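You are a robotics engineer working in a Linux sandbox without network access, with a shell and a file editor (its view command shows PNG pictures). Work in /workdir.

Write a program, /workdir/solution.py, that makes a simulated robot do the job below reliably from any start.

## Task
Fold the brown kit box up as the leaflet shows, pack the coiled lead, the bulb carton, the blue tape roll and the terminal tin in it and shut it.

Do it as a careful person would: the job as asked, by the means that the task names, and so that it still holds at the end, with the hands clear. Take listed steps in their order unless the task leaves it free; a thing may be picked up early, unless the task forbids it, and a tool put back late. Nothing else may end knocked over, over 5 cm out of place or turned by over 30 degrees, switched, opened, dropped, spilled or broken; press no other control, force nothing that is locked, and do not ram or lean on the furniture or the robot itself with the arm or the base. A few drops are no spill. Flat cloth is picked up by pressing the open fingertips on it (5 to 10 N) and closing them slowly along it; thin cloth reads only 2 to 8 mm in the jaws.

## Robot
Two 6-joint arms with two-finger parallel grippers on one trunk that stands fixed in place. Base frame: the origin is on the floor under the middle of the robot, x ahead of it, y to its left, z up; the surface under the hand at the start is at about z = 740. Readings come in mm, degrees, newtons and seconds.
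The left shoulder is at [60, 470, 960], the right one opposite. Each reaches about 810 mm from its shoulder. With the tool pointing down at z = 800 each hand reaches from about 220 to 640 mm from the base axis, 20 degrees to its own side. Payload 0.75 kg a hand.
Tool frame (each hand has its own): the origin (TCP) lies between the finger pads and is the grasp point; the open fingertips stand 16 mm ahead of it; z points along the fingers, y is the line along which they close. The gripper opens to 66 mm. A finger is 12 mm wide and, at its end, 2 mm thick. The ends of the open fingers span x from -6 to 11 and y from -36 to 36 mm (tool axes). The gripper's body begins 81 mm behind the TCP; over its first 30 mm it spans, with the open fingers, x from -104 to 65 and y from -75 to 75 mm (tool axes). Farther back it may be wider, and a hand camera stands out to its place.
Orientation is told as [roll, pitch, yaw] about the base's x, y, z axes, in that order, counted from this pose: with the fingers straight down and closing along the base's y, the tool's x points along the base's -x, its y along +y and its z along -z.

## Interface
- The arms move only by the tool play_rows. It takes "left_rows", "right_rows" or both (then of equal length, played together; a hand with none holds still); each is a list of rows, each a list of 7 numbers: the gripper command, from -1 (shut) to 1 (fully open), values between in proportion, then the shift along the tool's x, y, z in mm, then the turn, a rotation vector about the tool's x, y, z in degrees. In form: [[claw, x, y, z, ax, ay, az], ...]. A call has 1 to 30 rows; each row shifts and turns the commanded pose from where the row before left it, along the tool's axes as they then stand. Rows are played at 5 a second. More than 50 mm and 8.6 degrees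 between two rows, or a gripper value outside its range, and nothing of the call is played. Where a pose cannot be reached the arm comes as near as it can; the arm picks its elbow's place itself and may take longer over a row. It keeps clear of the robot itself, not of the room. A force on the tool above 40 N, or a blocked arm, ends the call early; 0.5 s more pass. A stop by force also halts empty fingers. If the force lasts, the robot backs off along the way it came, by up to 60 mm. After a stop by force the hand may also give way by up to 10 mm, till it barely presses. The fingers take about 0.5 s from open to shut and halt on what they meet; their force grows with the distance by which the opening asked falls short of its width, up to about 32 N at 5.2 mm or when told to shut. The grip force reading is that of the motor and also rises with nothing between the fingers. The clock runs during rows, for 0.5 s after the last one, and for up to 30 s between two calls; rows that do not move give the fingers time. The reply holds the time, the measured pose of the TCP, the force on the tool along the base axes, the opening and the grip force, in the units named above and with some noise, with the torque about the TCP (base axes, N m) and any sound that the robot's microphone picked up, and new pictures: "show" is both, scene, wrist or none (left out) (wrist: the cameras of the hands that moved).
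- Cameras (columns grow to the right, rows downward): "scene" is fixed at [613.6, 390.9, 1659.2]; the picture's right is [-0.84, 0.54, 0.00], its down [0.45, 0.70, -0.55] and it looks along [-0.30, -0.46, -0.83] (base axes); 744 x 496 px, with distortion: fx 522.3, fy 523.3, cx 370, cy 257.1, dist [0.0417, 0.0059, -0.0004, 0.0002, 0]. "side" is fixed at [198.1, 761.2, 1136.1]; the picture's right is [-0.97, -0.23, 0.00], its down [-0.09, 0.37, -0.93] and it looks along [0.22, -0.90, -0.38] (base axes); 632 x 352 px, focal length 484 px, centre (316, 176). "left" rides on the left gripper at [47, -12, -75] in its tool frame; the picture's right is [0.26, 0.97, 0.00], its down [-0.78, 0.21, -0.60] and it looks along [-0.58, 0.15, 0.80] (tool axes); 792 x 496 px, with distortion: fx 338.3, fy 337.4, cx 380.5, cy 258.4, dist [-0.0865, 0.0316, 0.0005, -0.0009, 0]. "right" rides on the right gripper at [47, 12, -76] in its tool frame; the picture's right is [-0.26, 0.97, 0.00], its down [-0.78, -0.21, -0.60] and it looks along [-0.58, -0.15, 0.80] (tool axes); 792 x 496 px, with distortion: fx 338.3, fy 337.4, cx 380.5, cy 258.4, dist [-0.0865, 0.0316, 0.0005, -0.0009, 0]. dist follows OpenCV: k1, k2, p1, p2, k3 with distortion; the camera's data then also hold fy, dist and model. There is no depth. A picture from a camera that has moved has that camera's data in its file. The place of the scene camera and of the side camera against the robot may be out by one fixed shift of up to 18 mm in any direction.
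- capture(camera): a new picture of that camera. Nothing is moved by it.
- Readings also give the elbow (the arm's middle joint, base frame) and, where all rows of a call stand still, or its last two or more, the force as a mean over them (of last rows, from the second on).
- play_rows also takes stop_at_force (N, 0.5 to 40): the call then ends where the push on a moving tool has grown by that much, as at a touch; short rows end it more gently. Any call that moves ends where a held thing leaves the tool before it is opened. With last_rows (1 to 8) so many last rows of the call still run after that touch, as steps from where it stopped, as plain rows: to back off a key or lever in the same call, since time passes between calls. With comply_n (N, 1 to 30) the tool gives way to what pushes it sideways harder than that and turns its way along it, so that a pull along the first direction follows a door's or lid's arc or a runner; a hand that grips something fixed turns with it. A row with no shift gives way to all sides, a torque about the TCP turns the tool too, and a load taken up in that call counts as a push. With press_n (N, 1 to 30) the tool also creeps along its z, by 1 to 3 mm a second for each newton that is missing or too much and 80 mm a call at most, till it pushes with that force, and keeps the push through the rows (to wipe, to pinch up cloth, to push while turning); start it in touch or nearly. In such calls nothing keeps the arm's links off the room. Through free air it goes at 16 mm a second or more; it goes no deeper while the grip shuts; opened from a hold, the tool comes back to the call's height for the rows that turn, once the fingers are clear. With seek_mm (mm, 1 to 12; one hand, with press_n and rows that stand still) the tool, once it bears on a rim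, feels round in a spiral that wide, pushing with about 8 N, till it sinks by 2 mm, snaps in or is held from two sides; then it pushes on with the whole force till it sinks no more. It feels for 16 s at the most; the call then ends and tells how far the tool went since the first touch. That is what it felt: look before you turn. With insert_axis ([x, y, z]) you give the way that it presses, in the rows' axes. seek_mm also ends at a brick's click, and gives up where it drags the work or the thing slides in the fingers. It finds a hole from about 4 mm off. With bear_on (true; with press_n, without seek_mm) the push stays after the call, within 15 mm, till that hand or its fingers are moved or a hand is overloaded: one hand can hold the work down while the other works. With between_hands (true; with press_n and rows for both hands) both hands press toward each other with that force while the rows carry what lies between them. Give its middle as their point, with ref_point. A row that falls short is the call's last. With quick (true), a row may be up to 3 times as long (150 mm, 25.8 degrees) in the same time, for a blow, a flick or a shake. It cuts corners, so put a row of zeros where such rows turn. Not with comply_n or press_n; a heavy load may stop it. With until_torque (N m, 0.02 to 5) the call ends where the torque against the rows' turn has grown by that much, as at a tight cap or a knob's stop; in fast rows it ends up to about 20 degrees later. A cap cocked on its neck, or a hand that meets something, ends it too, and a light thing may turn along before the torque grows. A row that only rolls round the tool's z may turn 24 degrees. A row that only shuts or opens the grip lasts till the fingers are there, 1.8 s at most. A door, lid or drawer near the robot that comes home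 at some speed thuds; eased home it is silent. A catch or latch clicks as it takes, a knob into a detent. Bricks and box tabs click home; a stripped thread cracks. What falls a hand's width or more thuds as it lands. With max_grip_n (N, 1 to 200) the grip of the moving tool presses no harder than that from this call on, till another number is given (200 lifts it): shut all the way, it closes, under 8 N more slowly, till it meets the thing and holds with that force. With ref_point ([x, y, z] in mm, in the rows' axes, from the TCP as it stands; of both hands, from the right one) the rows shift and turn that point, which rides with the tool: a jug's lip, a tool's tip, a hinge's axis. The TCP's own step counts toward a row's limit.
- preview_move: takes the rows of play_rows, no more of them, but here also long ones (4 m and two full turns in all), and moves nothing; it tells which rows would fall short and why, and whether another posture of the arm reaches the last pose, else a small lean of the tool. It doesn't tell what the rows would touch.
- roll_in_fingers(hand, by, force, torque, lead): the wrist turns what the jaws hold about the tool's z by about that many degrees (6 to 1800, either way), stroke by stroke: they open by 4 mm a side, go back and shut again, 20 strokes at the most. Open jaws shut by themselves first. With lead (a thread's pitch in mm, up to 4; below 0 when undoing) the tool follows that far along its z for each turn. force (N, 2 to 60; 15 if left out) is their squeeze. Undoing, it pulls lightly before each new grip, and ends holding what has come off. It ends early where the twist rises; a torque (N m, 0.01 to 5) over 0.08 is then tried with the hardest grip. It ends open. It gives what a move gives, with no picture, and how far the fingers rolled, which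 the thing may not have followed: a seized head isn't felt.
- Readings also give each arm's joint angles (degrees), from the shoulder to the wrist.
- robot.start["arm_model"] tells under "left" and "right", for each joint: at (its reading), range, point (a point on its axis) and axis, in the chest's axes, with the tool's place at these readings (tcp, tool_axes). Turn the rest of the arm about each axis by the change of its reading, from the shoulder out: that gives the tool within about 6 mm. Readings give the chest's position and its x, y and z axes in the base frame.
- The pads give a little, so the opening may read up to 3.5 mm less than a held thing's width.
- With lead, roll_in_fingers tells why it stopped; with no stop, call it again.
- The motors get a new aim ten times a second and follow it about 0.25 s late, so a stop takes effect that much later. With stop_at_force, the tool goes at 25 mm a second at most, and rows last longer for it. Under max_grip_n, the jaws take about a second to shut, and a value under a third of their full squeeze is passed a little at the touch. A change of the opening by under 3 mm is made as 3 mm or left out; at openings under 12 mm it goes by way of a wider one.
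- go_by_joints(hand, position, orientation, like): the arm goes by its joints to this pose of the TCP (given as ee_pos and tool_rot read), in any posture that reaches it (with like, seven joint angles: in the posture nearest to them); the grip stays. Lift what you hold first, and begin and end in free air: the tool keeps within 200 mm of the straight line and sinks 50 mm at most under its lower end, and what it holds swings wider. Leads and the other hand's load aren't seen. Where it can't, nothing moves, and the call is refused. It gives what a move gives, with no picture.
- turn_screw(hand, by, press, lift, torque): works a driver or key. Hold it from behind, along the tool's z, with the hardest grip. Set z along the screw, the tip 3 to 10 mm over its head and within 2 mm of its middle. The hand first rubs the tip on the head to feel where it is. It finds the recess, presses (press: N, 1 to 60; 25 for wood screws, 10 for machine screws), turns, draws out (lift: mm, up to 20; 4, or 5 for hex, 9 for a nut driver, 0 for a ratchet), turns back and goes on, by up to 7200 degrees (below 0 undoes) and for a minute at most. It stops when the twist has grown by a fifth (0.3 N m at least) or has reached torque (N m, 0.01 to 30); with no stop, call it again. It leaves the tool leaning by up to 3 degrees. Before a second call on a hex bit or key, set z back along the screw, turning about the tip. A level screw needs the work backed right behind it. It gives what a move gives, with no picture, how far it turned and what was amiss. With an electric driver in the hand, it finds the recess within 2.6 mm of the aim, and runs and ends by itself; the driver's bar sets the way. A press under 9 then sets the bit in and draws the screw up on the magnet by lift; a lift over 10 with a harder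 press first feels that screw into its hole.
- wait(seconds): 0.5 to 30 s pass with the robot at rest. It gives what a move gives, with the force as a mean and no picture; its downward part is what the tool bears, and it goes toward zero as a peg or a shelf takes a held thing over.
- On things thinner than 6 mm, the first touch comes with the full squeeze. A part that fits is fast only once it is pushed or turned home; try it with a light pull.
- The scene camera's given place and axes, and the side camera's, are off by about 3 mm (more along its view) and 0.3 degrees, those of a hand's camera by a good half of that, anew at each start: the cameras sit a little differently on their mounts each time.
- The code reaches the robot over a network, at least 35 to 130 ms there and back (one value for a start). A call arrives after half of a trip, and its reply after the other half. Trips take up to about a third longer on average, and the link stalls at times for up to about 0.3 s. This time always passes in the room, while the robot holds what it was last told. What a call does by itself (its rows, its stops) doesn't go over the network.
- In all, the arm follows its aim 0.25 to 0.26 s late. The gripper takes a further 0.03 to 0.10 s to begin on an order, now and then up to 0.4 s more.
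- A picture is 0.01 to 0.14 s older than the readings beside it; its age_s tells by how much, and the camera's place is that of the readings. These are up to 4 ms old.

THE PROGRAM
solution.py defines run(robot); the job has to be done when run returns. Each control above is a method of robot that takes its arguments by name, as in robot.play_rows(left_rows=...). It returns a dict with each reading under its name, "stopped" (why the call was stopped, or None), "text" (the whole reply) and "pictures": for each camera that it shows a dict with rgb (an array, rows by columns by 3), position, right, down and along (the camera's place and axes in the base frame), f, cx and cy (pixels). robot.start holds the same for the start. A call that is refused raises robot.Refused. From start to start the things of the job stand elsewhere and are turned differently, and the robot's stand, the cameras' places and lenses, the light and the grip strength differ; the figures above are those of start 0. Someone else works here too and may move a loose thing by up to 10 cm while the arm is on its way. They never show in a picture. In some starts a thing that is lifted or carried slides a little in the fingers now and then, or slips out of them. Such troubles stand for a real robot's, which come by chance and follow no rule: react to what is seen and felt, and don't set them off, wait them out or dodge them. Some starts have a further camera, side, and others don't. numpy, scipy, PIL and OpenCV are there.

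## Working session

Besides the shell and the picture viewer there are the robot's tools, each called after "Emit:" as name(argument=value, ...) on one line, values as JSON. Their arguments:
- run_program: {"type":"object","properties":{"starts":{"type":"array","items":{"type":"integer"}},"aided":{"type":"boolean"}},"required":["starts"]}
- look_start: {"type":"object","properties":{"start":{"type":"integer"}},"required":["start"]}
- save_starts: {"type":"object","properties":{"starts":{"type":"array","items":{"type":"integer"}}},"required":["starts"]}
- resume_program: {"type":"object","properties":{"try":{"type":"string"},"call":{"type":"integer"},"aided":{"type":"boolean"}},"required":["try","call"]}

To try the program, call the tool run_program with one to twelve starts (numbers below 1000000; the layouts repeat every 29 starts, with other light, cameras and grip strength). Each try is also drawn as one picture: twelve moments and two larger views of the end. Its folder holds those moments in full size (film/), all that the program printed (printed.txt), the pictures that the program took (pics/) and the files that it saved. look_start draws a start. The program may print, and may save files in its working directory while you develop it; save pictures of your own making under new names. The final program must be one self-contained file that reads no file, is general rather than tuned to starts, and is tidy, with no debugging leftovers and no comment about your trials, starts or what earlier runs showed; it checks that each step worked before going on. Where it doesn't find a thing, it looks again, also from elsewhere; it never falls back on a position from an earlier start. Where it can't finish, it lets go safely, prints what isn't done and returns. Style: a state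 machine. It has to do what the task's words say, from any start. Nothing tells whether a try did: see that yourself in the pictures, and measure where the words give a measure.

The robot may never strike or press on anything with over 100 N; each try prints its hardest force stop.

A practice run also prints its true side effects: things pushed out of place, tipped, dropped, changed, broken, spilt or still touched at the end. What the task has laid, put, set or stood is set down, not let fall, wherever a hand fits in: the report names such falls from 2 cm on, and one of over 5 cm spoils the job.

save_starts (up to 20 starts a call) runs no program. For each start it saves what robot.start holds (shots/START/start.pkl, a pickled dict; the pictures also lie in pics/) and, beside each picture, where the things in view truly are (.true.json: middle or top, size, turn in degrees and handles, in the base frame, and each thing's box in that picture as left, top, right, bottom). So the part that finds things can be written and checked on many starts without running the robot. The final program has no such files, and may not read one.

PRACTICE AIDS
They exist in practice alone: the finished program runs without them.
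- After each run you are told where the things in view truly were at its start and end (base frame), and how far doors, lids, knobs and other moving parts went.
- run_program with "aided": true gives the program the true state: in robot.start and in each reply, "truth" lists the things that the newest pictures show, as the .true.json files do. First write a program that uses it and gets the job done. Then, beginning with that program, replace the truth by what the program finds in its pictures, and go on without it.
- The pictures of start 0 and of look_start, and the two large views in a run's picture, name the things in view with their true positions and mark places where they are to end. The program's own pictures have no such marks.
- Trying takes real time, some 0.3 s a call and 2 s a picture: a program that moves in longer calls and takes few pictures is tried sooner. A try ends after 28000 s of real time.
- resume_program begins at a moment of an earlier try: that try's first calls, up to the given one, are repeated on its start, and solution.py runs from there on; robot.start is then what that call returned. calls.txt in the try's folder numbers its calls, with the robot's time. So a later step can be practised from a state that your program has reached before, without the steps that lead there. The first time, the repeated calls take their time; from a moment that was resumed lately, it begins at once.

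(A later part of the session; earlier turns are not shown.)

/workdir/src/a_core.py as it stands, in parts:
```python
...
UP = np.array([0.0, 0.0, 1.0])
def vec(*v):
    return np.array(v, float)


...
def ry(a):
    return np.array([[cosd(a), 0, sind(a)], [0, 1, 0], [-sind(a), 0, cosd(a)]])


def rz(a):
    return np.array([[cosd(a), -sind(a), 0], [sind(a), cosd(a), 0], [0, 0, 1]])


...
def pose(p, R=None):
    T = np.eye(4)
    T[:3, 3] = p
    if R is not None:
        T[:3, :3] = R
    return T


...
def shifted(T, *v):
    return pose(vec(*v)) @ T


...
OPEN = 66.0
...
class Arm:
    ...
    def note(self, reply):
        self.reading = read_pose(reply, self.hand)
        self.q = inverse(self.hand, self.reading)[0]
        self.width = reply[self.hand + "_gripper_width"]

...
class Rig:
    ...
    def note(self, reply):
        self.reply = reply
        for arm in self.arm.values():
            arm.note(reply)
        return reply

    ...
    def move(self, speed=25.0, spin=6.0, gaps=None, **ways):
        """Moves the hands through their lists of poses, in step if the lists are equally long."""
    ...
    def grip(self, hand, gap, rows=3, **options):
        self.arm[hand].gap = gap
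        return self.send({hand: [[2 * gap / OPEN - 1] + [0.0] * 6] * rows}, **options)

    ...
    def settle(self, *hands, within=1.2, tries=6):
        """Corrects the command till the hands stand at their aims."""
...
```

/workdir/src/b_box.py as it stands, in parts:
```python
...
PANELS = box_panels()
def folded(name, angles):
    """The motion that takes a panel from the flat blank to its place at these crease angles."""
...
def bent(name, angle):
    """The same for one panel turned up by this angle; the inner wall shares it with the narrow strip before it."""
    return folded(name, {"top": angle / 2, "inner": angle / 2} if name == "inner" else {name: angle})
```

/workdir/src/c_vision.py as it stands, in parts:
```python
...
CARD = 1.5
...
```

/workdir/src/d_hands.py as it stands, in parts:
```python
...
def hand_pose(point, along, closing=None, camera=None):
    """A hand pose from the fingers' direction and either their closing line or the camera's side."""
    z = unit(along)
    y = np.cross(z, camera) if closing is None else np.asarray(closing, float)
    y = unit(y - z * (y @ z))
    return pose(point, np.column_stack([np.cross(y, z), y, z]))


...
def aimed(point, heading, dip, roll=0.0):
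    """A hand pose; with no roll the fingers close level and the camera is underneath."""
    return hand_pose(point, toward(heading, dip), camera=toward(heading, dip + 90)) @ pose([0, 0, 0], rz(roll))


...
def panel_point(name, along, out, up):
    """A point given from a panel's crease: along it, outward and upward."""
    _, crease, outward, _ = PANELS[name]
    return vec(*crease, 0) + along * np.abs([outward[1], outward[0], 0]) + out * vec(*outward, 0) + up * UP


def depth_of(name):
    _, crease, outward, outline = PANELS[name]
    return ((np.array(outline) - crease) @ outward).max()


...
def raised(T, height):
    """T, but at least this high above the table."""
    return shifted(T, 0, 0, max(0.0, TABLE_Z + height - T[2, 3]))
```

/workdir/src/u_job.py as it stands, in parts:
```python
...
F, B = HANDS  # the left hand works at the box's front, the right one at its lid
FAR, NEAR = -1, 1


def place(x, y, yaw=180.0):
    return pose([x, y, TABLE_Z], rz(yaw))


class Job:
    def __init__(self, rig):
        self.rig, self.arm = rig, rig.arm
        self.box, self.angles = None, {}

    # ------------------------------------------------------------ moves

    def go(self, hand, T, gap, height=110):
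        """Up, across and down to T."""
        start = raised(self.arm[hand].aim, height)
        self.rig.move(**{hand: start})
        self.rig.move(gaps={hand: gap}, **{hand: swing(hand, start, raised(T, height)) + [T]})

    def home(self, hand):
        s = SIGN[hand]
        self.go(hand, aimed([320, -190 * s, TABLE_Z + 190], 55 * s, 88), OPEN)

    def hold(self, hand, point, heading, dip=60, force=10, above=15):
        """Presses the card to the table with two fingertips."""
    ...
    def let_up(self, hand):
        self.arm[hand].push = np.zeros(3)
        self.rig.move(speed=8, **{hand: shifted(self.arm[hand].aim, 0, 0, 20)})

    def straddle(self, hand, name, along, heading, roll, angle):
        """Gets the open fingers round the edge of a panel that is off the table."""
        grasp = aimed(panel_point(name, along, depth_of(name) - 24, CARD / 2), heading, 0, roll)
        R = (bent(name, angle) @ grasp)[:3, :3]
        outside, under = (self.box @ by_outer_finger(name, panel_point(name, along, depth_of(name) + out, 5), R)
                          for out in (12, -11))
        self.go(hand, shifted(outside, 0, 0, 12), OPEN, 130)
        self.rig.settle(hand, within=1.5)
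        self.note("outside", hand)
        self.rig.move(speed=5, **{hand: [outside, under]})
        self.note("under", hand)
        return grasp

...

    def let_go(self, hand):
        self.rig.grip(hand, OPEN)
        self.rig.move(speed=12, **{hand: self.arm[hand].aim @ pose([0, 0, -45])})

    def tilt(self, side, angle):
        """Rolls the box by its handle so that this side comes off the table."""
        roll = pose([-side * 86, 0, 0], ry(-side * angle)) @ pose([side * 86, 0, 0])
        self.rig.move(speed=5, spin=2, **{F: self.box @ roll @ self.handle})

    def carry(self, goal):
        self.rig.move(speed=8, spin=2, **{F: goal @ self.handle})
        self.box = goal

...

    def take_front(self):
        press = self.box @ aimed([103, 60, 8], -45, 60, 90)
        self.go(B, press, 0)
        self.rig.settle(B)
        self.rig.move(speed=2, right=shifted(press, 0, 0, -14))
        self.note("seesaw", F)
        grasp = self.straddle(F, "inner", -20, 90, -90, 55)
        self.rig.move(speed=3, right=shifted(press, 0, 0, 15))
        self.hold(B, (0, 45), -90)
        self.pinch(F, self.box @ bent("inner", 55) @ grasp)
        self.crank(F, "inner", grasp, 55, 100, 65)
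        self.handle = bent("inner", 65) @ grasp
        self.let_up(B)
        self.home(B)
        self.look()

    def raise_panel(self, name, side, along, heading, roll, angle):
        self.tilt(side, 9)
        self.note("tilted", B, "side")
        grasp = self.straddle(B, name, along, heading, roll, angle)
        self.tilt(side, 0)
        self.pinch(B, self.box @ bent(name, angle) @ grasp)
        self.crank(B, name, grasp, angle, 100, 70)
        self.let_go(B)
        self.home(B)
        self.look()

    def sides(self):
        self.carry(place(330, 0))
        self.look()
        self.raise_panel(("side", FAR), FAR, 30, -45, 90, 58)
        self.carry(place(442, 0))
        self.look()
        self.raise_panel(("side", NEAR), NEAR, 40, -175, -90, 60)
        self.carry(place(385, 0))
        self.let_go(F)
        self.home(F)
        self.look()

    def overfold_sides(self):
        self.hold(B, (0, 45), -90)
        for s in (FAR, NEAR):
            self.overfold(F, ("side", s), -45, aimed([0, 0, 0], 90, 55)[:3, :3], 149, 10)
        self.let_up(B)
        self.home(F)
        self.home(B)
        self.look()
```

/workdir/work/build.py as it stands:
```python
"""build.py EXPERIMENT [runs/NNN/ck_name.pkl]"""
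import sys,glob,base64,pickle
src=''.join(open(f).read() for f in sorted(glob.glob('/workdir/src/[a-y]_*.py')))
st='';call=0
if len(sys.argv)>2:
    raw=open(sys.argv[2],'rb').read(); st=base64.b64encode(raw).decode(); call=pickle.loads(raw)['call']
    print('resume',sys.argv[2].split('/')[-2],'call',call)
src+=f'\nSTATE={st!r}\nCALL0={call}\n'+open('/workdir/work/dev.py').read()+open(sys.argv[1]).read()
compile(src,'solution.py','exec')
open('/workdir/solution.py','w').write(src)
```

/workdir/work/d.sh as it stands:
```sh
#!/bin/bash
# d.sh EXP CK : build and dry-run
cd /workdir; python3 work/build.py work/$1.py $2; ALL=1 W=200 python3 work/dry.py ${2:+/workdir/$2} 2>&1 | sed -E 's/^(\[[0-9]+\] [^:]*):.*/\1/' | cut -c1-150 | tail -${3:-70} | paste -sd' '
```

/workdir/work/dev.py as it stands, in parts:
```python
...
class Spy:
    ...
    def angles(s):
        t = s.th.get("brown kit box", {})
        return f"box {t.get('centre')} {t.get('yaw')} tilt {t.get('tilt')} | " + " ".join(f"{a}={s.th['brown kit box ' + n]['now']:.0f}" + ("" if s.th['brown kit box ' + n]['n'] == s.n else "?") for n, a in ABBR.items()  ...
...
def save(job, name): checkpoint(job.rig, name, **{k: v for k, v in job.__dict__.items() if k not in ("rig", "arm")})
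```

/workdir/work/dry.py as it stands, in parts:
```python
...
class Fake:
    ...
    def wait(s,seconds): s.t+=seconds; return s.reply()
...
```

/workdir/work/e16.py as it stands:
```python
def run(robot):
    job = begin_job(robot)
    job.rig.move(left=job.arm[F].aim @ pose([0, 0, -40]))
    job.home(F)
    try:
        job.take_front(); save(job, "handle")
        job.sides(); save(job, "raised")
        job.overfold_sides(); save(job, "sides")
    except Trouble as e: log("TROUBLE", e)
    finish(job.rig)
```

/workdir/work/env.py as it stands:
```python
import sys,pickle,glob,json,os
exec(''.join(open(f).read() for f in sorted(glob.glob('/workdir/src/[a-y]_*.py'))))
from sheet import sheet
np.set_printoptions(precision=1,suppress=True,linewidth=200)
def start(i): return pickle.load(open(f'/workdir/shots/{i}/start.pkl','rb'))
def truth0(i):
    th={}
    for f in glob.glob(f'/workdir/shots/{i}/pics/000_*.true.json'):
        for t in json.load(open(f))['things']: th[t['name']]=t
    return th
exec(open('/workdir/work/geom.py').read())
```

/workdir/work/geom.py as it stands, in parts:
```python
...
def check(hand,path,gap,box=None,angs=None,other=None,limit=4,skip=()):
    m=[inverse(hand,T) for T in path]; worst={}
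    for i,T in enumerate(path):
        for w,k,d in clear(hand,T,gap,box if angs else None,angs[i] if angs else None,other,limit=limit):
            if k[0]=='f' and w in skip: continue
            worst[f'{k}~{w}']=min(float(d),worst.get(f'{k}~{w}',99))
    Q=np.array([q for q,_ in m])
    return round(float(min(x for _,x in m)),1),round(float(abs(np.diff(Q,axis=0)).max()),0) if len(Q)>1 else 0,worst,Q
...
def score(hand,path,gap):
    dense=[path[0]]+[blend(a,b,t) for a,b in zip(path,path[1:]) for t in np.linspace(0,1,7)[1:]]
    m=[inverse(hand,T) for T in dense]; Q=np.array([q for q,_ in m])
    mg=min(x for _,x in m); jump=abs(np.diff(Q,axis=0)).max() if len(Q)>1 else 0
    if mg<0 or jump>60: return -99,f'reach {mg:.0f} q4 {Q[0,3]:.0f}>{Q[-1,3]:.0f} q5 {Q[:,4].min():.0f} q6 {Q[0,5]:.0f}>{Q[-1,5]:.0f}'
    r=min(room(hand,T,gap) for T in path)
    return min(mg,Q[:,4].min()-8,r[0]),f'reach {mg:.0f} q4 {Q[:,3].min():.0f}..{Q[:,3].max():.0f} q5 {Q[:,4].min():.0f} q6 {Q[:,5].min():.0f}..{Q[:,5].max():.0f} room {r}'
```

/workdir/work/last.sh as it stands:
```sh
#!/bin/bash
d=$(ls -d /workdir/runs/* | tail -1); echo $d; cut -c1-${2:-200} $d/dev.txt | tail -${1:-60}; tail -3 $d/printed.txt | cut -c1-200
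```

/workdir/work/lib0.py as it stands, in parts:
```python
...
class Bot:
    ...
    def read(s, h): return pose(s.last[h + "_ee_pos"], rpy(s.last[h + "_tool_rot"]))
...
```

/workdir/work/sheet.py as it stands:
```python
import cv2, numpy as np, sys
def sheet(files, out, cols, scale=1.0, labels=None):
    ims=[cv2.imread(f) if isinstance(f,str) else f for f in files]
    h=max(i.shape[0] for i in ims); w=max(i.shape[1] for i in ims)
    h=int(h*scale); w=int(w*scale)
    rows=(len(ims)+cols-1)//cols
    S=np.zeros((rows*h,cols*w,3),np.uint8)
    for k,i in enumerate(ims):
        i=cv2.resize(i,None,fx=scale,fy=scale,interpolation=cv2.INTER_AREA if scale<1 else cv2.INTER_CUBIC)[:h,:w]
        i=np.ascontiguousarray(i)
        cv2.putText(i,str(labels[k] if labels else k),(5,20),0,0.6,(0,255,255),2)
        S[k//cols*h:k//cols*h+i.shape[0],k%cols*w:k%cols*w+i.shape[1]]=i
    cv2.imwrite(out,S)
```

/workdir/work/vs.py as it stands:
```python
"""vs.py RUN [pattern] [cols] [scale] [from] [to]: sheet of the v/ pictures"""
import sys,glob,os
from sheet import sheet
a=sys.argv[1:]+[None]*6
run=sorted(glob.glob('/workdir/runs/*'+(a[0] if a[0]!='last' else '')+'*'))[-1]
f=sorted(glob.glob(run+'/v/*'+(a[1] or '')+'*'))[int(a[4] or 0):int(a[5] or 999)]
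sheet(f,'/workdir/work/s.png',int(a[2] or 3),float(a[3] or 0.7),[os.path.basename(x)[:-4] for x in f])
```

View /workdir/work/s.png

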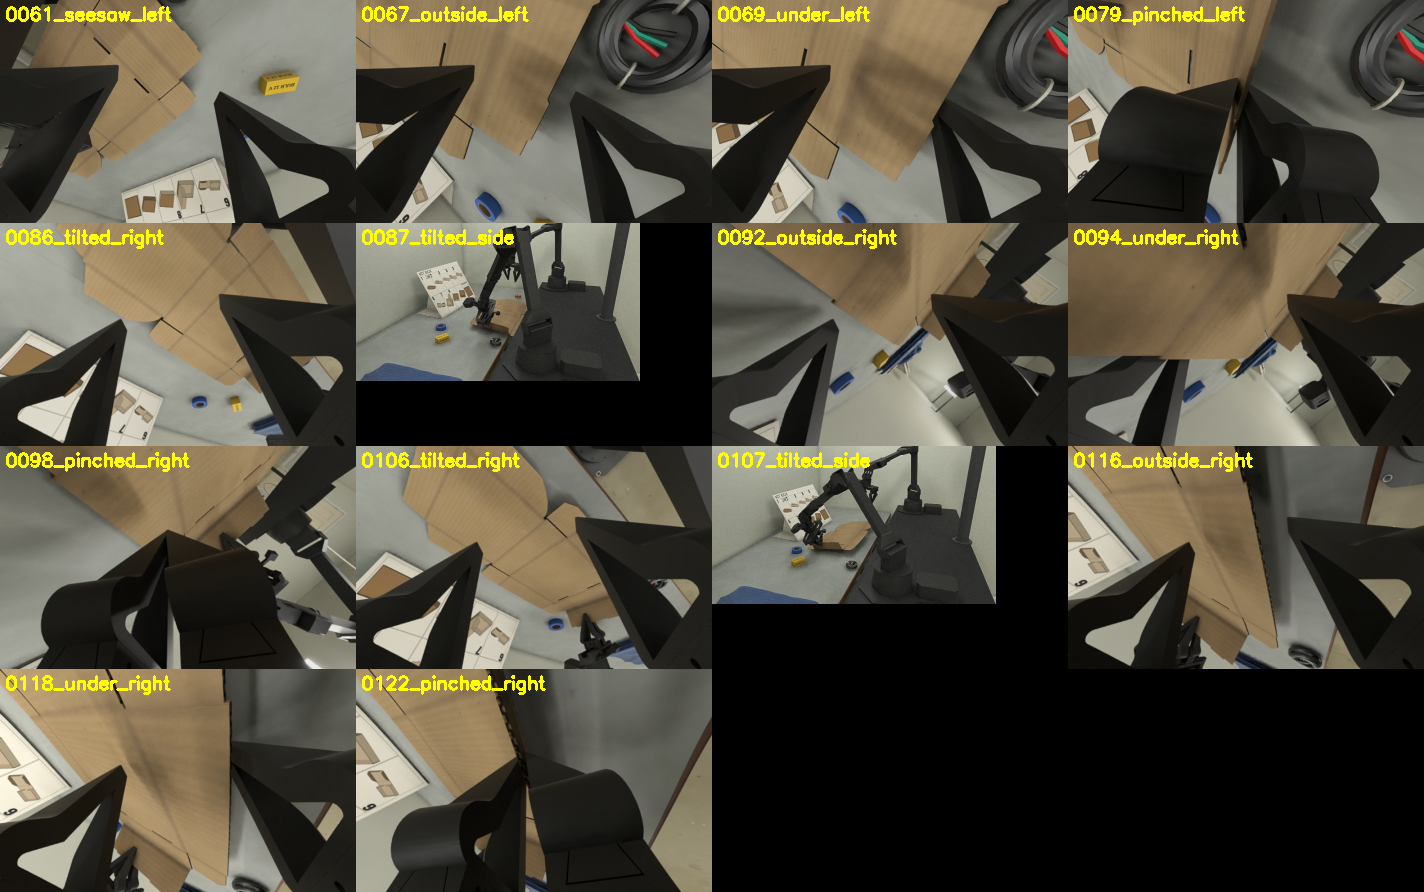

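```bash
cd /workdir/work; cat > t.py <<'E'
from env import *
import itertools
def roll(side,a): return pose([-side*86,0,0],ry(-side*a))@pose([side*86,0,0])
def scan(hand,name,side,along,hd0,sg,bxs,bys,taus,a0s,inws,n=6,deep=28):
    out=[]
    for bx,by,tau,a0,inw,cam in itertools.product(bxs,bys,taus,a0s,inws,(90,-90)):
        box=pose([bx,by,740],rz(180))
        G=aimed(panel_point(name,along,depth_of(name)-deep,0.75),hd0+sg*inw,0,cam)
        L=box@roll(side,tau)
        T=L@bent(name,a0)@G
        A=shifted(T,*(L[:3,:3]@vec(*PANELS[name][2],0)*30-UP*8))
        P=[T]+[box@bent(name,a)@G for a in (65,100)]
        sc,t=score(hand,[A,T],66); sc2,t2=score(hand,P,2)
        out.append((round(min(sc,sc2,15)-a0/10-tau/10,1),bx,by,'tau',tau,'a0',a0,'inw',inw,cam,t2,'| open',t[-24:]))
    print(name,hand)
    for o in sorted(out,reverse=True)[:n]: print('  ',*o)
scan('right',("side",-1),-1,30,-90,1,(320,350),(0,-40),(14,18),(20,30),(30,45,60))
scan('right',("side",1),1,30,-90,-1,(400,420,440),(0,-40),(14,18),(20,30),(30,45,60,85))
E
time python3 t.py
```

```text
('side', -1) right
   8.3 320 -40 tau 18 a0 30 inw 45 90 reach 18 q4 60..94 q5 29 q6 -141..-70 room (37, 'rail~table') | open 6 room (58, 'body~leaf')
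   7.2 320 -40 tau 18 a0 30 inw 45 -90 reach 18 q4 61..96 q5 29 q6 37..108 room (12, 'dummy~table') | open  room (51, 'rail~table')
   7.2 320 -40 tau 18 a0 20 inw 30 90 reach 13 q4 78..111 q5 46 q6 -162..-77 room (11, 'cam~table') | open  room (28, 'rail~table')
   6.6 320 -40 tau 14 a0 30 inw 30 90 reach 13 q4 78..111 q5 46 q6 -162..-83 room (11, 'cam~table') | open  room (26, 'rail~table')
   6.2 350 -40 tau 18 a0 30 inw 30 90 reach 15 q4 75..105 q5 46 q6 -156..-81 room (11, 'cam~table') | open  room (44, 'rail~table')
   6.2 320 0 tau 18 a0 30 inw 30 90 reach 16 q4 79..112 q5 43 q6 -158..-82 room (11, 'cam~table') | open  room (44, 'rail~table')
('side', 1) right
   6.2 440 0 tau 18 a0 30 inw 85 -90 reach 19 q4 -59..12 q5 39 q6 -43..22 room (30, 'rail~plat') | open 5 room (11, 'rail~plat')
   6.2 440 -40 tau 18 a0 30 inw 85 -90 reach 25 q4 -64..12 q5 34 q6 -47..28 room (30, 'rail~plat') | open 1 room (11, 'rail~plat')
   -4.8 420 0 tau 18 a0 30 inw 85 -90 reach 22 q4 -59..12 q5 39 q6 -42..24 room (15, 'rail~plat') | open 27 room (0, 'rail~plat')
   -4.8 420 -40 tau 18 a0 30 inw 85 -90 reach 27 q4 -64..13 q5 34 q6 -46..30 room (15, 'rail~plat') | open 33 room (0, 'rail~plat')
   -7.8 400 0 tau 18 a0 30 inw 85 -90 reach 24 q4 -59..13 q5 39 q6 -40..26 room (5, 'rail~plat') | open 9 room (-3, 'rail~plat')
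   -7.8 400 -40 tau 18 a0 30 inw 85 -90 reach 30 q4 -64..13 q5 34 q6 -44..32 room (5, 'rail~plat') | open 5 room (-3, 'rail~plat')
real	0m1.988s
user	0m1.857s
sys	0m0.121s
```

```bash
cd /workdir/work; python3 - <<'E'
s=open('t.py').read()
s=s[:s.index("scan('right'")]
open('t0.py','w').write(s)
E
cat > t.py <<'E'
from t0 import *
scan('right',("side",1),1,30,-90,-1,(450,465),(0,),(15,18),(25,32),(70,85,100),5)
scan('left',"inner",-1,-45,90,1,(314,),(10,),(15,),(25,30,35,40),(-20,0,20),5)
scan('right',("wing",-1),-1,235,-90,1,(360,385,410),(0,40),(15,18),(25,32),(30,45,60),5)
scan('right',("wing",1),1,235,-90,-1,(385,410,440),(0,40),(15,18),(25,32),(30,45,60,85),8)
scan('right',"flap",-1,-30,-90,1,(385,410),(0,40),(15,18),(25,32,40),(-20,0,20),5)
scan('right',"flap",1,30,-90,1,(385,410),(0,40),(15,18),(25,32,40),(-20,0,20),5)
E
python3 t.py
```

```text
('side', 1) right
   11.0 465 0 tau 15 a0 25 inw 85 -90 reach 16 q4 -73..11 q5 39 q6 -44..34 room (46, 'rail~plat') | open 6 room (17, 'rail~plat')
   10.7 465 0 tau 18 a0 25 inw 85 -90 reach 16 q4 -67..11 q5 39 q6 -44..27 room (51, 'rail~plat') | open 0 room (22, 'rail~plat')
   10.3 465 0 tau 15 a0 32 inw 85 -90 reach 16 q4 -62..11 q5 39 q6 -44..22 room (52, 'rail~plat') | open 6 room (23, 'rail~plat')
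   10.0 465 0 tau 18 a0 32 inw 85 -90 reach 16 q4 -55..11 q5 39 q6 -44..15 room (57, 'rail~plat') | open 9 room (29, 'rail~plat')
   10.0 450 0 tau 18 a0 32 inw 85 -90 reach 18 q4 -56..12 q5 39 q6 -43..17 room (42, 'rail~plat') | open 1 room (21, 'rail~plat')
inner left
   10.5 314 10 tau 15 a0 30 inw 0 -90 reach 25 q4 -7..112 q5 28 q6 -91..54 room (23, 'rail~table') | open  room (15, 'rail~table')
   10.5 314 10 tau 15 a0 30 inw -20 -90 reach 23 q4 7..78 q5 52 q6 -63..43 room (31, 'rail~table') | open  room (23, 'rail~table')
   10.0 314 10 tau 15 a0 35 inw 0 -90 reach 25 q4 -7..112 q5 28 q6 -88..54 room (35, 'rail~table') | open  room (27, 'rail~table')
   10.0 314 10 tau 15 a0 35 inw -20 -90 reach 23 q4 7..75 q5 51 q6 -57..43 room (43, 'rail~table') | open  room (35, 'rail~table')
   9.5 314 10 tau 15 a0 40 inw 0 -90 reach 24 q4 -7..112 q5 27 q6 -84..54 room (47, 'rail~table') | open  room (39, 'rail~table')
('wing', -1) right
   10.0 360 40 tau 18 a0 32 inw 45 90 reach 21 q4 54..86 q5 39 q6 -150..-82 room (30, 'rail~table') | open 8 room (31, 'body~leaf')
   10.0 360 0 tau 18 a0 32 inw 60 -90 reach 21 q4 38..63 q5 28 q6 51..103 room (38, 'rail~table') | open 6 room (20, 'body~leaf')
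   10.0 360 0 tau 18 a0 32 inw 45 90 reach 22 q4 51..83 q5 42 q6 -153..-85 room (30, 'rail~table') | open 1 room (31, 'body~leaf')
   9.5 360 0 tau 15 a0 32 inw 45 90 reach 19 q4 51..83 q5 42 q6 -153..-83 room (30, 'rail~table') | open 9 room (21, 'body~leaf')
   9.1 360 0 tau 18 a0 25 inw 45 90 reach 18 q4 51..83 q5 42 q6 -153..-79 room (30, 'rail~table') | open 5 room (15, 'body~leaf')
('wing', 1) right
   6.3 440 40 tau 18 a0 32 inw 85 -90 reach 16 q4 -85..13 q5 19 q6 -61..43 room (41, 'rail~plat') | open 6 room (15, 'rail~plat')
   2.7 440 40 tau 18 a0 25 inw 85 -90 reach 16 q4 -97..13 q5 19 q6 -61..58 room (35, 'rail~plat') | open 60 room (7, 'rail~plat')
   2.7 440 0 tau 18 a0 25 inw 85 -90 reach 13 q4 -107..13 q5 16 q6 -66..65 room (35, 'rail~plat') | open 67 room (7, 'rail~plat')
   2.6 440 0 tau 18 a0 32 inw 85 -90 reach 13 q4 -95..13 q5 16 q6 -66..50 room (41, 'rail~plat') | open 3 room (15, 'rail~plat')
   2.3 440 40 tau 15 a0 32 inw 85 -90 reach 16 q4 -93..13 q5 19 q6 -61..53 room (36, 'rail~plat') | open 56 room (7, 'rail~plat')
   2.3 440 0 tau 15 a0 32 inw 85 -90 reach 13 q4 -103..13 q5 16 q6 -66..61 room (36, 'rail~plat') | open 64 room (7, 'rail~plat')
   1.0 440 40 tau 15 a0 25 inw 45 90 reach 14 q4 75..161 q5 38 q6 -58..50 room (5, 'dummy~table') | open  room (22, 'rail~table')
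   1.0 440 0 tau 15 a0 25 inw 45 90 reach 23 q4 72..152 q5 41 q6 -60..46 room (5, 'dummy~table') | open  room (22, 'rail~table')
flap right
   10.3 410 40 tau 15 a0 32 inw 20 90 reach 21 q4 1..60 q5 64 q6 -56..30 room (26, 'rail~table') | open  room (18, 'rail~table')
   10.3 410 0 tau 15 a0 32 inw 20 90 reach 24 q4 -0..57 q5 65 q6 -58..26 room (26, 'rail~table') | open  room (18, 'rail~table')
   10.3 385 40 tau 15 a0 32 inw 20 90 reach 25 q4 2..62 q5 61 q6 -60..31 room (26, 'rail~table') | open  room (18, 'rail~table')
   10.3 385 0 tau 15 a0 32 inw 20 90 reach 28 q4 0..58 q5 62 q6 -61..27 room (26, 'rail~table') | open  room (18, 'rail~table')
   10.0 410 40 tau 18 a0 32 inw 20 90 reach 21 q4 1..61 q5 62 q6 -59..30 room (33, 'rail~table') | open  room (25, 'rail~table')
flap right
   9.5 410 40 tau 15 a0 40 inw 0 90 reach 29 q4 -10..63 q5 32 q6 -36..45 room (31, 'rail~table') | open  room (23, 'rail~table')
   9.5 410 0 tau 15 a0 40 inw 0 90 reach 29 q4 -12..59 q5 32 q6 -38..41 room (31, 'rail~table') | open  room (23, 'rail~table')
   9.5 385 40 tau 15 a0 40 inw 0 90 reach 26 q4 -10..65 q5 29 q6 -40..47 room (31, 'rail~table') | open  room (23, 'rail~table')
   9.5 385 0 tau 15 a0 40 inw 0 90 reach 27 q4 -12..60 q5 30 q6 -42..44 room (31, 'rail~table') | open  room (23, 'rail~table')
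   9.2 410 40 tau 18 a0 40 inw 0 90 reach 29 q4 -10..61 q5 32 q6 -32..45 room (35, 'rail~table') | open  room (27, 'rail~table')
```

```bash
cd /workdir; python3 - <<'E'
s=open('src/u_job.py').read()
i=s.index('    def straddle'); j=s.index('    def let_go')
s=s[:i]+'''    def catch(self, hand, name, along, heading, roll, tilt):
        """Pinches a flat panel that the tilt has taken off the table."""
        grasp = aimed(panel_point(name, along, depth_of(name) - 27, CARD / 2), heading, 0, roll)
        box = self.box @ tilt
        T = box @ bent(name, CAUGHT) @ grasp
        inside = shifted(T, 0, 0, -8)
        outside = shifted(inside, *(box[:3, :2] @ PANELS[name][2] * 30))
        self.go(hand, outside, OPEN, 130)
        self.rig.settle(hand, within=2)
        self.note("outside", hand)
        self.rig.move(speed=6, **{hand: [inside, T]})
        self.rig.settle(hand, within=2)
        self.note("inside", hand)
        self.rig.grip(hand, 0, 4)
        self.note("pinched", hand)
        return grasp

    def crank(self, hand, name, grasp, *angles):
        """Rolls the pinched panel about its crease, against the table."""
        way = [a for start, end in zip(angles, angles[1:]) for a in np.linspace(start, end, 6)]
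        self.rig.move(speed=8, **{hand: [self.box @ bent(name, a) @ grasp for a in way]})
        self.note("cranked")

'''+s[j:]
i=s.index('    def tilt'); j=s.index('    def carry')
s=s[:i]+s[j:]
i=s.index('    def take_front'); j=s.index('    def overfold_sides')
s=s[:i]+'''    def take_front(self):
        press = self.box @ aimed([103, 60, 8], -45, 60, 90)
        self.go(B, press, 0)
        self.rig.settle(B)
        self.rig.move(speed=2, right=shifted(press, 0, 0, -14))
        self.note("seesaw", F)
        grasp = self.catch(F, "inner", -40, 80, -90, tilted(FAR, 15, 77))
        self.rig.move(speed=4, spin=3, left=self.box @ bent("inner", 60) @ grasp, right=shifted(press, 0, 0, 15))
        self.home(B)
        self.crank(F, "inner", grasp, 60, 100, 65)
        self.handle = bent("inner", 65) @ grasp
        self.look()

    def raise_panel(self, name, side, along, heading, roll):
        self.rig.move(speed=5, spin=2, left=self.box @ tilted(side, TILT) @ self.handle)
        self.note("tilted", B)
        grasp = self.catch(B, name, along, heading, roll, tilted(side, TILT))
        steps = np.linspace(0, 1, 5)[1:]
        boxes = [self.box @ tilted(side, TILT * (1 - s)) for s in steps]
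        self.rig.move(speed=5, left=[box @ self.handle for box in boxes],
                      right=[box @ bent(name, CAUGHT + 35 * s) @ grasp for box, s in zip(boxes, steps)])
        self.note("down")
        self.crank(B, name, grasp, CAUGHT + 35, 100, 70)
        self.let_go(B)
        self.home(B)
        self.look()

    def sides(self):
        self.carry(place(325, -20))
        self.look()
        self.raise_panel(("side", FAR), FAR, 30, -45, 90)
        self.carry(place(460, 0))
        self.look()
        self.raise_panel(("side", NEAR), NEAR, 30, -175, -90)
        self.carry(place(385, 0))
        self.let_go(F)
        self.home(F)
        self.look()

'''+s[j:]
s=s.replace('''FAR, NEAR = -1, 1
''','''FAR, NEAR = -1, 1
TILT, CAUGHT = 17, 30  # how far the box is tilted to get at a panel, and how far the pinch bends that panel
''').replace('''class Job:''','''def tilted(side, angle, pivot=86):
    """The motion that rolls the box so that this side comes off the table."""
    return pose([-side * pivot, 0, 0], ry(-side * angle)) @ pose([side * pivot, 0, 0])


class Job:''')
open('src/u_job.py','w').write(s)
E
work/d.sh e16 runs/012_start5/ck_ready.pkl
```

```text
resume 012_start5 call 50
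[63] seesaw [72] outside [80] inside [82] pinched [86] cranked [86] look CHECKPOINT handle 86 [87] look [89] tilted [98] outside [106] inside [108] pinched [109] down [110] cranked [114] look [115] look [117] tilted [121] outside [129] inside [131] pinched [132] down [133] cranked [137] look [142] look CHECKPOINT raised 142 [157] folded [158] held [168] folded [169] held [175] look CHECKPOINT sides 175 
```

Emit:
resume_program(try="012_start5", call=50, aided=true)

```text
start 5: the program ran to its end; ended at 158 s after 42 calls; force stops 0; side effects: kit box inner is still touched; picture: runs/024_start5/film.png
truly, at the start (base frame, mm): brown kit box middle [413.0, 9.0, 741.0], turned 179.0 degrees; coiled lead middle [277.0, 240.0, 750.0], turned 178.0 degrees; brown kit box inside top [413.0, 8.0, 742.0], turned 179.0 degrees; bulb carton middle [526.0, 295.0, 754.0], turned -119.0 degrees; blue tape roll middle [604.0, 184.0, 749.0], turned 116.0 degrees; terminal tin middle [328.0, -432.0, 750.0], turned 172.0 degrees; brown kit box right back ear middle [299.0, -101.0, 741.0], turned to 0.0 degrees (shut 90.0, open 0.0); brown kit box back wall middle [411.0, -103.0, 741.0], turned to -0.0 degrees (shut 90.0, open 0.0); brown kit box inner wall middle [416.0, 179.0, 741.0], turned to -0.0 degrees (shut 90.0, open 0.0); brown kit box right side middle [300.0, 11.0, 741.0], turned to -0.0 degrees (shut 90.0, open 0.0); brown kit box right lid wing middle [306.0, -212.0, 741.0], turned to 0.0 degrees (shut 90.0, open 0.0); brown kit box wall top middle [415.0, 150.0, 741.0], turned to -0.0 degrees (shut 90.0, open 0.0); brown kit box lid middle [409.0, -210.0, 741.0], turned to 0.0 degrees (shut 90.0, open 0.0); brown kit box front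 wall middle [415.0, 121.0, 741.0], turned to -0.0 degrees (shut 90.0, open 0.0); brown kit box left front ear middle [527.0, 119.0, 741.0], turned to -0.0 degrees (shut 90.0, open 0.0); brown kit box left back ear middle [524.0, -104.0, 741.0], turned to 0.0 degrees (shut 90.0, open 0.0)
truly, at the end (base frame, mm): brown kit box middle [456.0, -1.0, 743.0], turned 178.0 degrees; coiled lead middle [277.0, 240.0, 750.0], turned 178.0 degrees; brown kit box inside top [456.0, -3.0, 744.0], turned 178.0 degrees; bulb carton middle [526.0, 295.0, 754.0], turned -119.0 degrees; blue tape roll middle [604.0, 184.0, 749.0], turned 116.0 degrees; terminal tin middle [328.0, -432.0, 750.0], turned 172.0 degrees; brown kit box inner wall middle [463.0, 154.0, 770.0], turned to 57.2 degrees (shut 90.0, open 0.0); brown kit box wall top middle [462.0, 140.0, 746.0], turned to 5.0 degrees (shut 90.0, open 0.0); brown kit box front wall middle [461.0, 111.0, 745.0], turned to 2.1 degrees (shut 90.0, open 0.0); brown kit box left front ear middle [565.0, 106.0, 762.0], turned to 0.4 degrees (shut 90.0, open 0.0); brown kit box right front ear middle [348.0, 116.0, 745.0], turned to 0.7 degrees (shut 90.0, open 0.0); brown kit box left side middle [560.0, -6.0, 761.0], turned to 47.0 degrees (shut 90.0, open 0.0); brown kit box right lid wing middle [343.0, -220.0, 744.0], turned to 0.1 degrees (shut 90.0, open 0.0); brown kit box right back ear middle [339.0, -108.0, 743.0], turned to 0.3 degrees (shut 90.0, open 0.0); brown kit box right side middle [343.0, 4.0, 744.0], turned to -1.2 degrees (shut 90.0, open 0.0); brown kit box lid middle [446.0, -220.0, 743.0], turned to -0.0 degrees (shut 90.0, open 0.0)
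truly, parts that move: brown kit box right back ear turns from 90 (shut) to 0 (open) degrees: 0 at the start, 0 to 0.3 on the way, 0.3 at the end; brown kit box back wall turns from 90 (shut) to 0 (open) degrees: -0 at the start, -0 to 0.5 on the way, 0.4 at the end; brown kit box inner wall turns from 90 (shut) to 0 (open) degrees: -0 at the start, -0 to 57.7 on the way, 57.2 at the end; brown kit box right side turns from 90 (shut) to 0 (open) degrees: -0 at the start, -2.1 to -0 on the way, -1.2 at the end; brown kit box right lid wing turns from 90 (shut) to 0 (open) degrees: 0 at the start, 0 to 0.1 on the way, 0.1 at the end; brown kit box wall top turns from 90 (shut) to 0 (open) degrees: -0 at the start, -0 to 14.2 on the way, 5 at the end; brown kit box lid turns from 90 (shut) to 0 (open) degrees: 0 at the start, 0 to 0.1 on the way, -0 at the end; brown kit box front wall turns from 90 (shut) to 0 (open) degrees: -0 at the start, -0 to 6.3 on the way, 2.1 at the end
```

```bash
cd /workdir; work/last.sh; cd work; python3 vs.py last "" 4 0.45
```

```text
/workdir/runs/024_start5
[57] seesaw: box [311.0, 11.0, 761.0] -177.0 tilt 15 | 
       L at [ -17.9 -179.4  190.8] miss [-2.5  0.   0.8] w 66.0 R at [101.6  57.4  -2.2] miss [-1.4 -2.6  3.8] w 0.0
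[62] outside: box [311.0, 12.0, 761.0] -177.0 tilt 15 | 
       L at [ -32.4 -196.3   35.3] miss [-0.2 -1.  -1.1] w 66.0 R at [101.5  56.1  -2.6] miss [-1.5 -3.9  3.4] w 0.0
[65] inside: box [311.0, 13.0, 761.0] -177.0 tilt 15 | 
       L at [ -33.2 -165.7   45.2] miss [-1.  -0.4  0.8] w 66.0 R at [101.5  55.8  -2.6] miss [-1.5 -4.2  3.4] w 0.0
[67] pinched: box [311.0, 12.0, 760.0] -177.0 tilt 14 | RS=-2 FW=6 WT=11 IW=12
       L at [ -31.2 -165.7   45.4] miss [ 1.  -0.4  1. ] w 1.5 R at [101.6  54.9  -2.3] miss [-1.4 -5.1  3.7] w 0.0
[71] cranked: box [315.0, 10.0, 742.0] -178.0 tilt 0 | FW=3 WT=5 IW=56
       L at [ -43.6 -152.7   26.7] miss [-3.6  0.9  0.4] w 1.5 R at [  7.5 201.7 194.1] miss [3.  1.7 4.1] w 65.8
[71] look: box [315.0, 10.0, 742.0] -178.0 tilt 0 | FW=3 WT=5 IW=56
CHECKPOINT handle 71
[72] look: box [326.0, -20.0, 742.0] 179.0 tilt 0 | FW=3 WT=5 IW=57
[74] tilted: box [324.0, -20.0, 768.0] 179.0 tilt 17 | FW=3 WT=5 IW=56
       L at [ -29.4 -153.7   63.8] miss [-2.6 -0.2  1.8] w 1.5 R at [  6.  172.  194.3] miss [2.9 1.9 4.3] w 65.8
[78] outside: box [324.0, -20.0, 768.0] 179.0 tilt 17 | FW=3 WT=5 IW=56
       L at [ -29.  -154.2   64.1] miss [-2.2 -0.6  2.1] w 1.5 R at [-124.5   30.1   69.5] miss [-0.5  0.1 -0.3] w 65.8
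[83] inside: box [324.0, -20.0, 768.0] 179.0 tilt 17 | FW=3 WT=5 IW=56
       L at [ -28.5 -154.    64.5] miss [-1.7 -0.4  2.5] w 1.5 R at [-93.9  29.6  69. ] miss [ 1.3 -0.4 -0.1] w 65.8
[85] pinched: box [320.0, -18.0, 765.0] 177.0 tilt 16 | LS=28 FW=6 WT=4 IW=54
       L at [ -28.  -153.6   64.3] miss [-1.2 -0.   2.3] w 1.5 R at [-94.6  30.8  67.4] miss [ 0.6  0.8 -1.6] w 1.5
[86] down: box [326.0, -18.0, 742.0] 177.0 tilt 0 | LS=63 FW=3 WT=4 IW=57
       L at [ -44.8 -154.3   26.9] miss [-4.8 -0.7  0.6] w 1.5 R at [-96.9  30.2  25.2] miss [-0.3  0.2  2.2] w 1.5
[87] cranked: box [329.0, -19.0, 743.0] 178.0 tilt 1 | LS=71 FW=2 WT=5 IW=58
       L at [ -45.2 -154.3   26.3] miss [-5.2 -0.7  0. ] w 1.5 R at [-96.5  29.5  26.8] miss [-1.8 -0.5  3. ] w 1.5
[91] look: box [328.0, -19.0, 743.0] 178.0 tilt 1 | LS=47 FW=2 WT=5 IW=57
[92] look: box [456.0, -1.0, 743.0] 178.0 tilt 1 | LS=47 FW=2 WT=5 IW=57
TROUBLE the left hand can't reach [511. 151. 779.]
```

View /workdir/work/s.png

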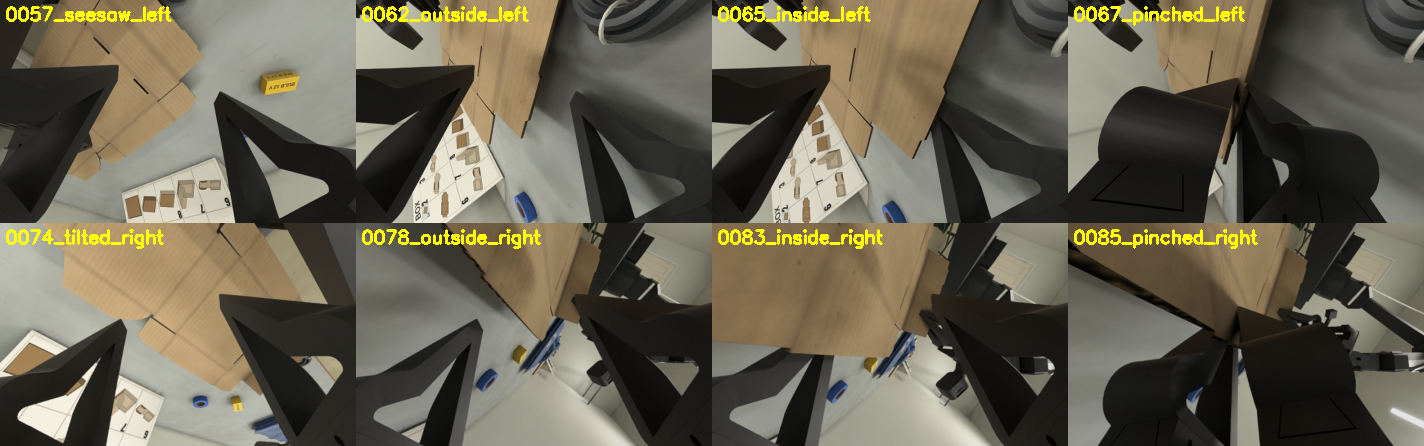

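```bash
cd /workdir/work; cat > t.py <<'E'
from t0 import *
for along,hd in ((-40,80),(-25,80),(-25,90)):
  for a in (45,52,65):
    G=bent("inner",a)@aimed(panel_point("inner",along,depth_of("inner")-27,0.75),hd,0,-90)
    for bx,by,s in ((460,0,1),(460,30,1),(325,-20,-1)):
        box=place(bx,by)
        print(along,hd,a,bx,by,s,score('left',[box@G,box@tilted(s,17)@G],2))
E
python3 t.py
```

```text
-40 80 45 460 0 1 (np.float64(8.383236384182894), "reach 8 q4 52..55 q5 61 q6 -18..1 room (23, 'rail~table')")
-40 80 45 460 30 1 (np.float64(10.098140974467086), "reach 10 q4 51..54 q5 63 q6 -21..-2 room (23, 'rail~table')")
-40 80 45 325 -20 -1 (25, "reach 32 q4 71..86 q5 35 q6 -55..-35 room (25, 'rail~table')")
-40 80 52 460 0 1 (np.float64(7.736925433322156), "reach 8 q4 45..46 q5 61 q6 -9..8 room (39, 'rail~table')")
-40 80 52 460 30 1 (np.float64(9.927300213816238), "reach 10 q4 44..46 q5 61 q6 -12..5 room (39, 'rail~table')")
-40 80 52 325 -20 -1 (np.float64(20.731587011858224), "reach 26 q4 61..73 q5 29 q6 -38..-22 room (41, 'rail~table')")
-40 80 65 460 0 1 (np.float64(3.047711320679184), "reach 3 q4 30..33 q5 63 q6 9..21 room (49, 'dummy~leaf')")
-40 80 65 460 30 1 (np.float64(6.998119211672716), "reach 7 q4 31..32 q5 62 q6 5..16 room (52, 'rail~leaf')")
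-40 80 65 325 -20 -1 (np.float64(17.89417253079059), "reach 23 q4 34..39 q5 26 q6 5..7 room (68, 'rail~table')")
-25 80 45 460 0 1 (np.float64(11.853185826133412), "reach 12 q4 52..56 q5 60 q6 -20..-1 room (25, 'rail~table')")
-25 80 45 460 30 1 (np.float64(13.415963848660581), "reach 13 q4 51..55 q5 61 q6 -23..-4 room (25, 'rail~table')")
-25 80 45 325 -20 -1 (25, "reach 31 q4 74..90 q5 34 q6 -59..-37 room (25, 'rail~table')")
-25 80 52 460 0 1 (np.float64(11.52697898090338), "reach 12 q4 45..47 q5 58 q6 -10..6 room (41, 'rail~table')")
-25 80 52 460 30 1 (np.float64(13.481668163436723), "reach 13 q4 44..47 q5 59 q6 -14..3 room (41, 'rail~table')")
-25 80 52 325 -20 -1 (np.float64(19.420225514336256), "reach 24 q4 63..77 q5 27 q6 -42..-24 room (41, 'rail~table')")
-25 80 65 460 0 1 (np.float64(8.191273043908552), "reach 8 q4 31..33 q5 61 q6 8..19 room (49, 'dummy~leaf')")
-25 80 65 460 30 1 (np.float64(11.339666112186833), "reach 11 q4 31..33 q5 60 q6 4..15 room (66, 'rail~leaf')")
-25 80 65 325 -20 -1 (np.float64(15.789034848270216), "reach 21 q4 36..40 q5 24 q6 4..6 room (68, 'rail~table')")
-25 90 45 460 0 1 (np.float64(19.665091033472486), "reach 20 q4 55..65 q5 47 q6 -29..-5 room (30, 'rail~table')")
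-25 90 45 460 30 1 (np.float64(21.00640083831599), "reach 21 q4 54..65 q5 49 q6 -32..-8 room (30, 'rail~table')")
-25 90 45 325 -20 -1 (np.float64(22.915051106590823), "reach 28 q4 91..120 q5 31 q6 -84..-51 room (30, 'rail~table')")
-25 90 52 460 0 1 (np.float64(19.800803479997782), "reach 20 q4 46..54 q5 44 q6 -17..3 room (46, 'rail~table')")
-25 90 52 460 30 1 (np.float64(21.44881075375796), "reach 21 q4 46..55 q5 45 q6 -21..-1 room (46, 'rail~table')")
-25 90 52 325 -20 -1 (np.float64(12.32695586845351), "reach 17 q4 78..113 q5 20 q6 -74..-36 room (46, 'rail~table')")
-25 90 65 460 0 1 (np.float64(17.84871125848354), "reach 18 q4 31..32 q5 45 q6 7..16 room (57, 'dummy~leaf')")
-25 90 65 460 30 1 (np.float64(20.266651505195327), "reach 20 q4 31..33 q5 45 q6 2..13 room (74, 'rail~table')")
-25 90 65 325 -20 -1 (np.float64(1.009454519630033), "reach 6 q4 35..42 q5 9 q6 4..11 room (67, 'cam~plat')")
```

```bash
cd /workdir; python3 - <<'E'
s=open('src/u_job.py').read()
s=s.replace('"inner", -40, 80, -90','"inner", -25, 83, -90').replace('grasp, 60, 100, 65)','grasp, 60, 100, 50)').replace('bent("inner", 65) @ grasp','bent("inner", 50) @ grasp').replace('place(460, 0)','place(460, 15)')
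s+='''
    def ears(self):
        for t, hand, holder in ((-1, F, B), (1, B, F)):
            self.hold(holder, (0, -45 * t), 90 * t)
            for s in (FAR, NEAR):
                wall, name = ("side", s), ("ear", s, t)
                grasp = hand_pose([s * 114, t * 122, CARD / 2], [-s, 0, 0], camera=[0, t, 0])
                def way(*angles):
                    return [self.box @ folded(name, {wall: 87, name: a}) @ grasp for a in angles]
                self.go(hand, way(0)[0], 44, 90)
                self.rig.settle(hand, within=2)
                self.rig.grip(hand, 0, 4)
                self.note("pinched", hand)
                self.rig.move(**{hand: way(*range(10, 156, 5))})
                self.note("folded", hand)
                self.rig.robot.wait(seconds=5)
                self.rig.move(**{hand: way(*range(150, 80, -5))})
                self.rig.grip(hand, 30)
                self.rig.move(**{hand: raised(self.arm[hand].aim, 90)})
                self.note("free")
            self.let_up(holder)
            self.home(hand)
            self.home(holder)
            self.look()
'''
open('src/u_job.py','w').write(s)
s=open('work/e16.py').read()
s=s.replace('''save(job, "sides")
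''','''save(job, "sides")
        job.ears(); save(job, "ears")
''')
open('work/e16.py','w').write(s)
E
work/d.sh e16 runs/012_start5/ck_ready.pkl
```

```text
resume 012_start5 call 50
[63] seesaw [72] outside [80] inside [82] pinched [86] cranked [86] look CHECKPOINT handle 86 [87] look [89] tilted [98] outside [106] inside [108] pinched [109] down [110] cranked [114] look [115] look [117] tilted [121] outside [129] inside [131] pinched [132] down [133] cranked [137] look [142] look CHECKPOINT raised 142 [157] folded [158] held [168] folded [169] held [175] look CHECKPOINT sides 175 [191] pinched    DRY {'l.cam~other.dummy': 8.9} [194] folded    DRY {'l.cam~other.dummy': 8.1} [198] free [208] pinched TROUBLE the left hand can't reach [317.  48. 769.] 
```

```bash
cd /workdir/work; cat > t.py <<'E'
from t0 import *
for bx in (385,410):
 box=place(bx,0)
 for t,hand,oh in ((-1,'left','right'),(1,'right','left')):
  for s in (-1,1):
    for cam in (1,-1):
        wall,name=("side",s),("ear",s,t)
        G=hand_pose([s*114,t*122,0.75],[-s,0,0],camera=[0,t*cam,0])
        P=[box@folded(name,{wall:87,name:a})@G for a in range(0,156,31)]
        O=box@aimed([0,-45*t,1.5],90*t,60)
        print(bx,name,cam,score(hand,P,2),check(hand,P,2,other=(oh,O,24),limit=15)[2])
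E
python3 t.py
```

```text
385 ('ear', -1, -1) 1 (np.float64(8.153984008390623), "reach 8 q4 2..2 q5 68 q6 -51..110 room (96, 'rail~leaf')") {'rail~other.dummy': 18.5, 'cam~other.dummy': 12.5}
385 ('ear', -1, -1) -1 (-99, 'reach -3 q4 2>2 q5 66 q6 128>-69') {'rail~other.dummy': 8.3, 'dummy~other.dummy': -14.3, 'body~other.dummy': 18.0, 'dummy~other.body': 16.1}
385 ('ear', 1, -1) 1 (-99, 'reach -3 q4 -4>-3 q5 45 q6 -30>177') {'rail~other.dummy': 18.5, 'cam~other.dummy': 9.8}
385 ('ear', 1, -1) -1 (np.float64(25.742097726323834), "reach 26 q4 -4..-3 q5 44 q6 -3..149 room (37, 'rail~plat')") {'rail~other.dummy': 7.3, 'dummy~other.dummy': -14.3, 'body~other.dummy': 18.0, 'dummy~other.body': 16.1}
385 ('ear', -1, 1) 1 (np.float64(8.153984008390623), "reach 8 q4 2..2 q5 68 q6 -51..110 room (96, 'rail~leaf')") {'rail~other.dummy': 18.5, 'cam~other.dummy': 12.5}
385 ('ear', -1, 1) -1 (-99, 'reach -3 q4 2>2 q5 66 q6 128>-69') {'rail~other.dummy': 7.3, 'dummy~other.dummy': -14.3, 'body~other.dummy': 18.0, 'dummy~other.body': 16.1}
385 ('ear', 1, 1) 1 (-99, 'reach -3 q4 -4>-3 q5 45 q6 -30>177') {'rail~other.dummy': 18.5, 'cam~other.dummy': 9.8}
385 ('ear', 1, 1) -1 (np.float64(25.742097726323834), "reach 26 q4 -4..-3 q5 44 q6 -3..149 room (37, 'rail~plat')") {'rail~other.dummy': 8.3, 'dummy~other.dummy': -14.3, 'body~other.dummy': 18.0, 'dummy~other.body': 16.1}
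410 ('ear', -1, -1) 1 (-99, 'reach -2 q4 2>2 q5 72 q6 -52>109') {'rail~other.dummy': 18.5, 'cam~other.dummy': 12.5}
410 ('ear', -1, -1) -1 (-99, 'reach -6 q4 2>2 q5 70 q6 127>-70') {'rail~other.dummy': 8.3, 'dummy~other.dummy': -14.3, 'body~other.dummy': 18.0, 'dummy~other.body': 16.1}
410 ('ear', 1, -1) 1 (-99, 'reach -4 q4 -3>-3 q5 47 q6 -33>174') {'rail~other.dummy': 18.5, 'cam~other.dummy': 9.8}
410 ('ear', 1, -1) -1 (np.float64(27.266436674093825), "reach 27 q4 -3..-3 q5 46 q6 -6..146 room (61, 'rail~plat')") {'rail~other.dummy': 7.3, 'dummy~other.dummy': -14.3, 'body~other.dummy': 18.0, 'dummy~other.body': 16.1}
410 ('ear', -1, 1) 1 (-99, 'reach -2 q4 2>2 q5 72 q6 -52>109') {'rail~other.dummy': 18.5, 'cam~other.dummy': 12.5}
410 ('ear', -1, 1) -1 (-99, 'reach -6 q4 2>2 q5 70 q6 127>-70') {'rail~other.dummy': 7.3, 'dummy~other.dummy': -14.3, 'body~other.dummy': 18.0, 'dummy~other.body': 16.1}
410 ('ear', 1, 1) 1 (-99, 'reach -4 q4 -3>-3 q5 47 q6 -33>174') {'rail~other.dummy': 18.5, 'cam~other.dummy': 9.8}
410 ('ear', 1, 1) -1 (np.float64(27.266436674093818), "reach 27 q4 -3..-3 q5 46 q6 -6..146 room (61, 'rail~plat')") {'rail~other.dummy': 8.3, 'dummy~other.dummy': -14.3, 'body~other.dummy': 18.0, 'dummy~other.body': 16.1}
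```

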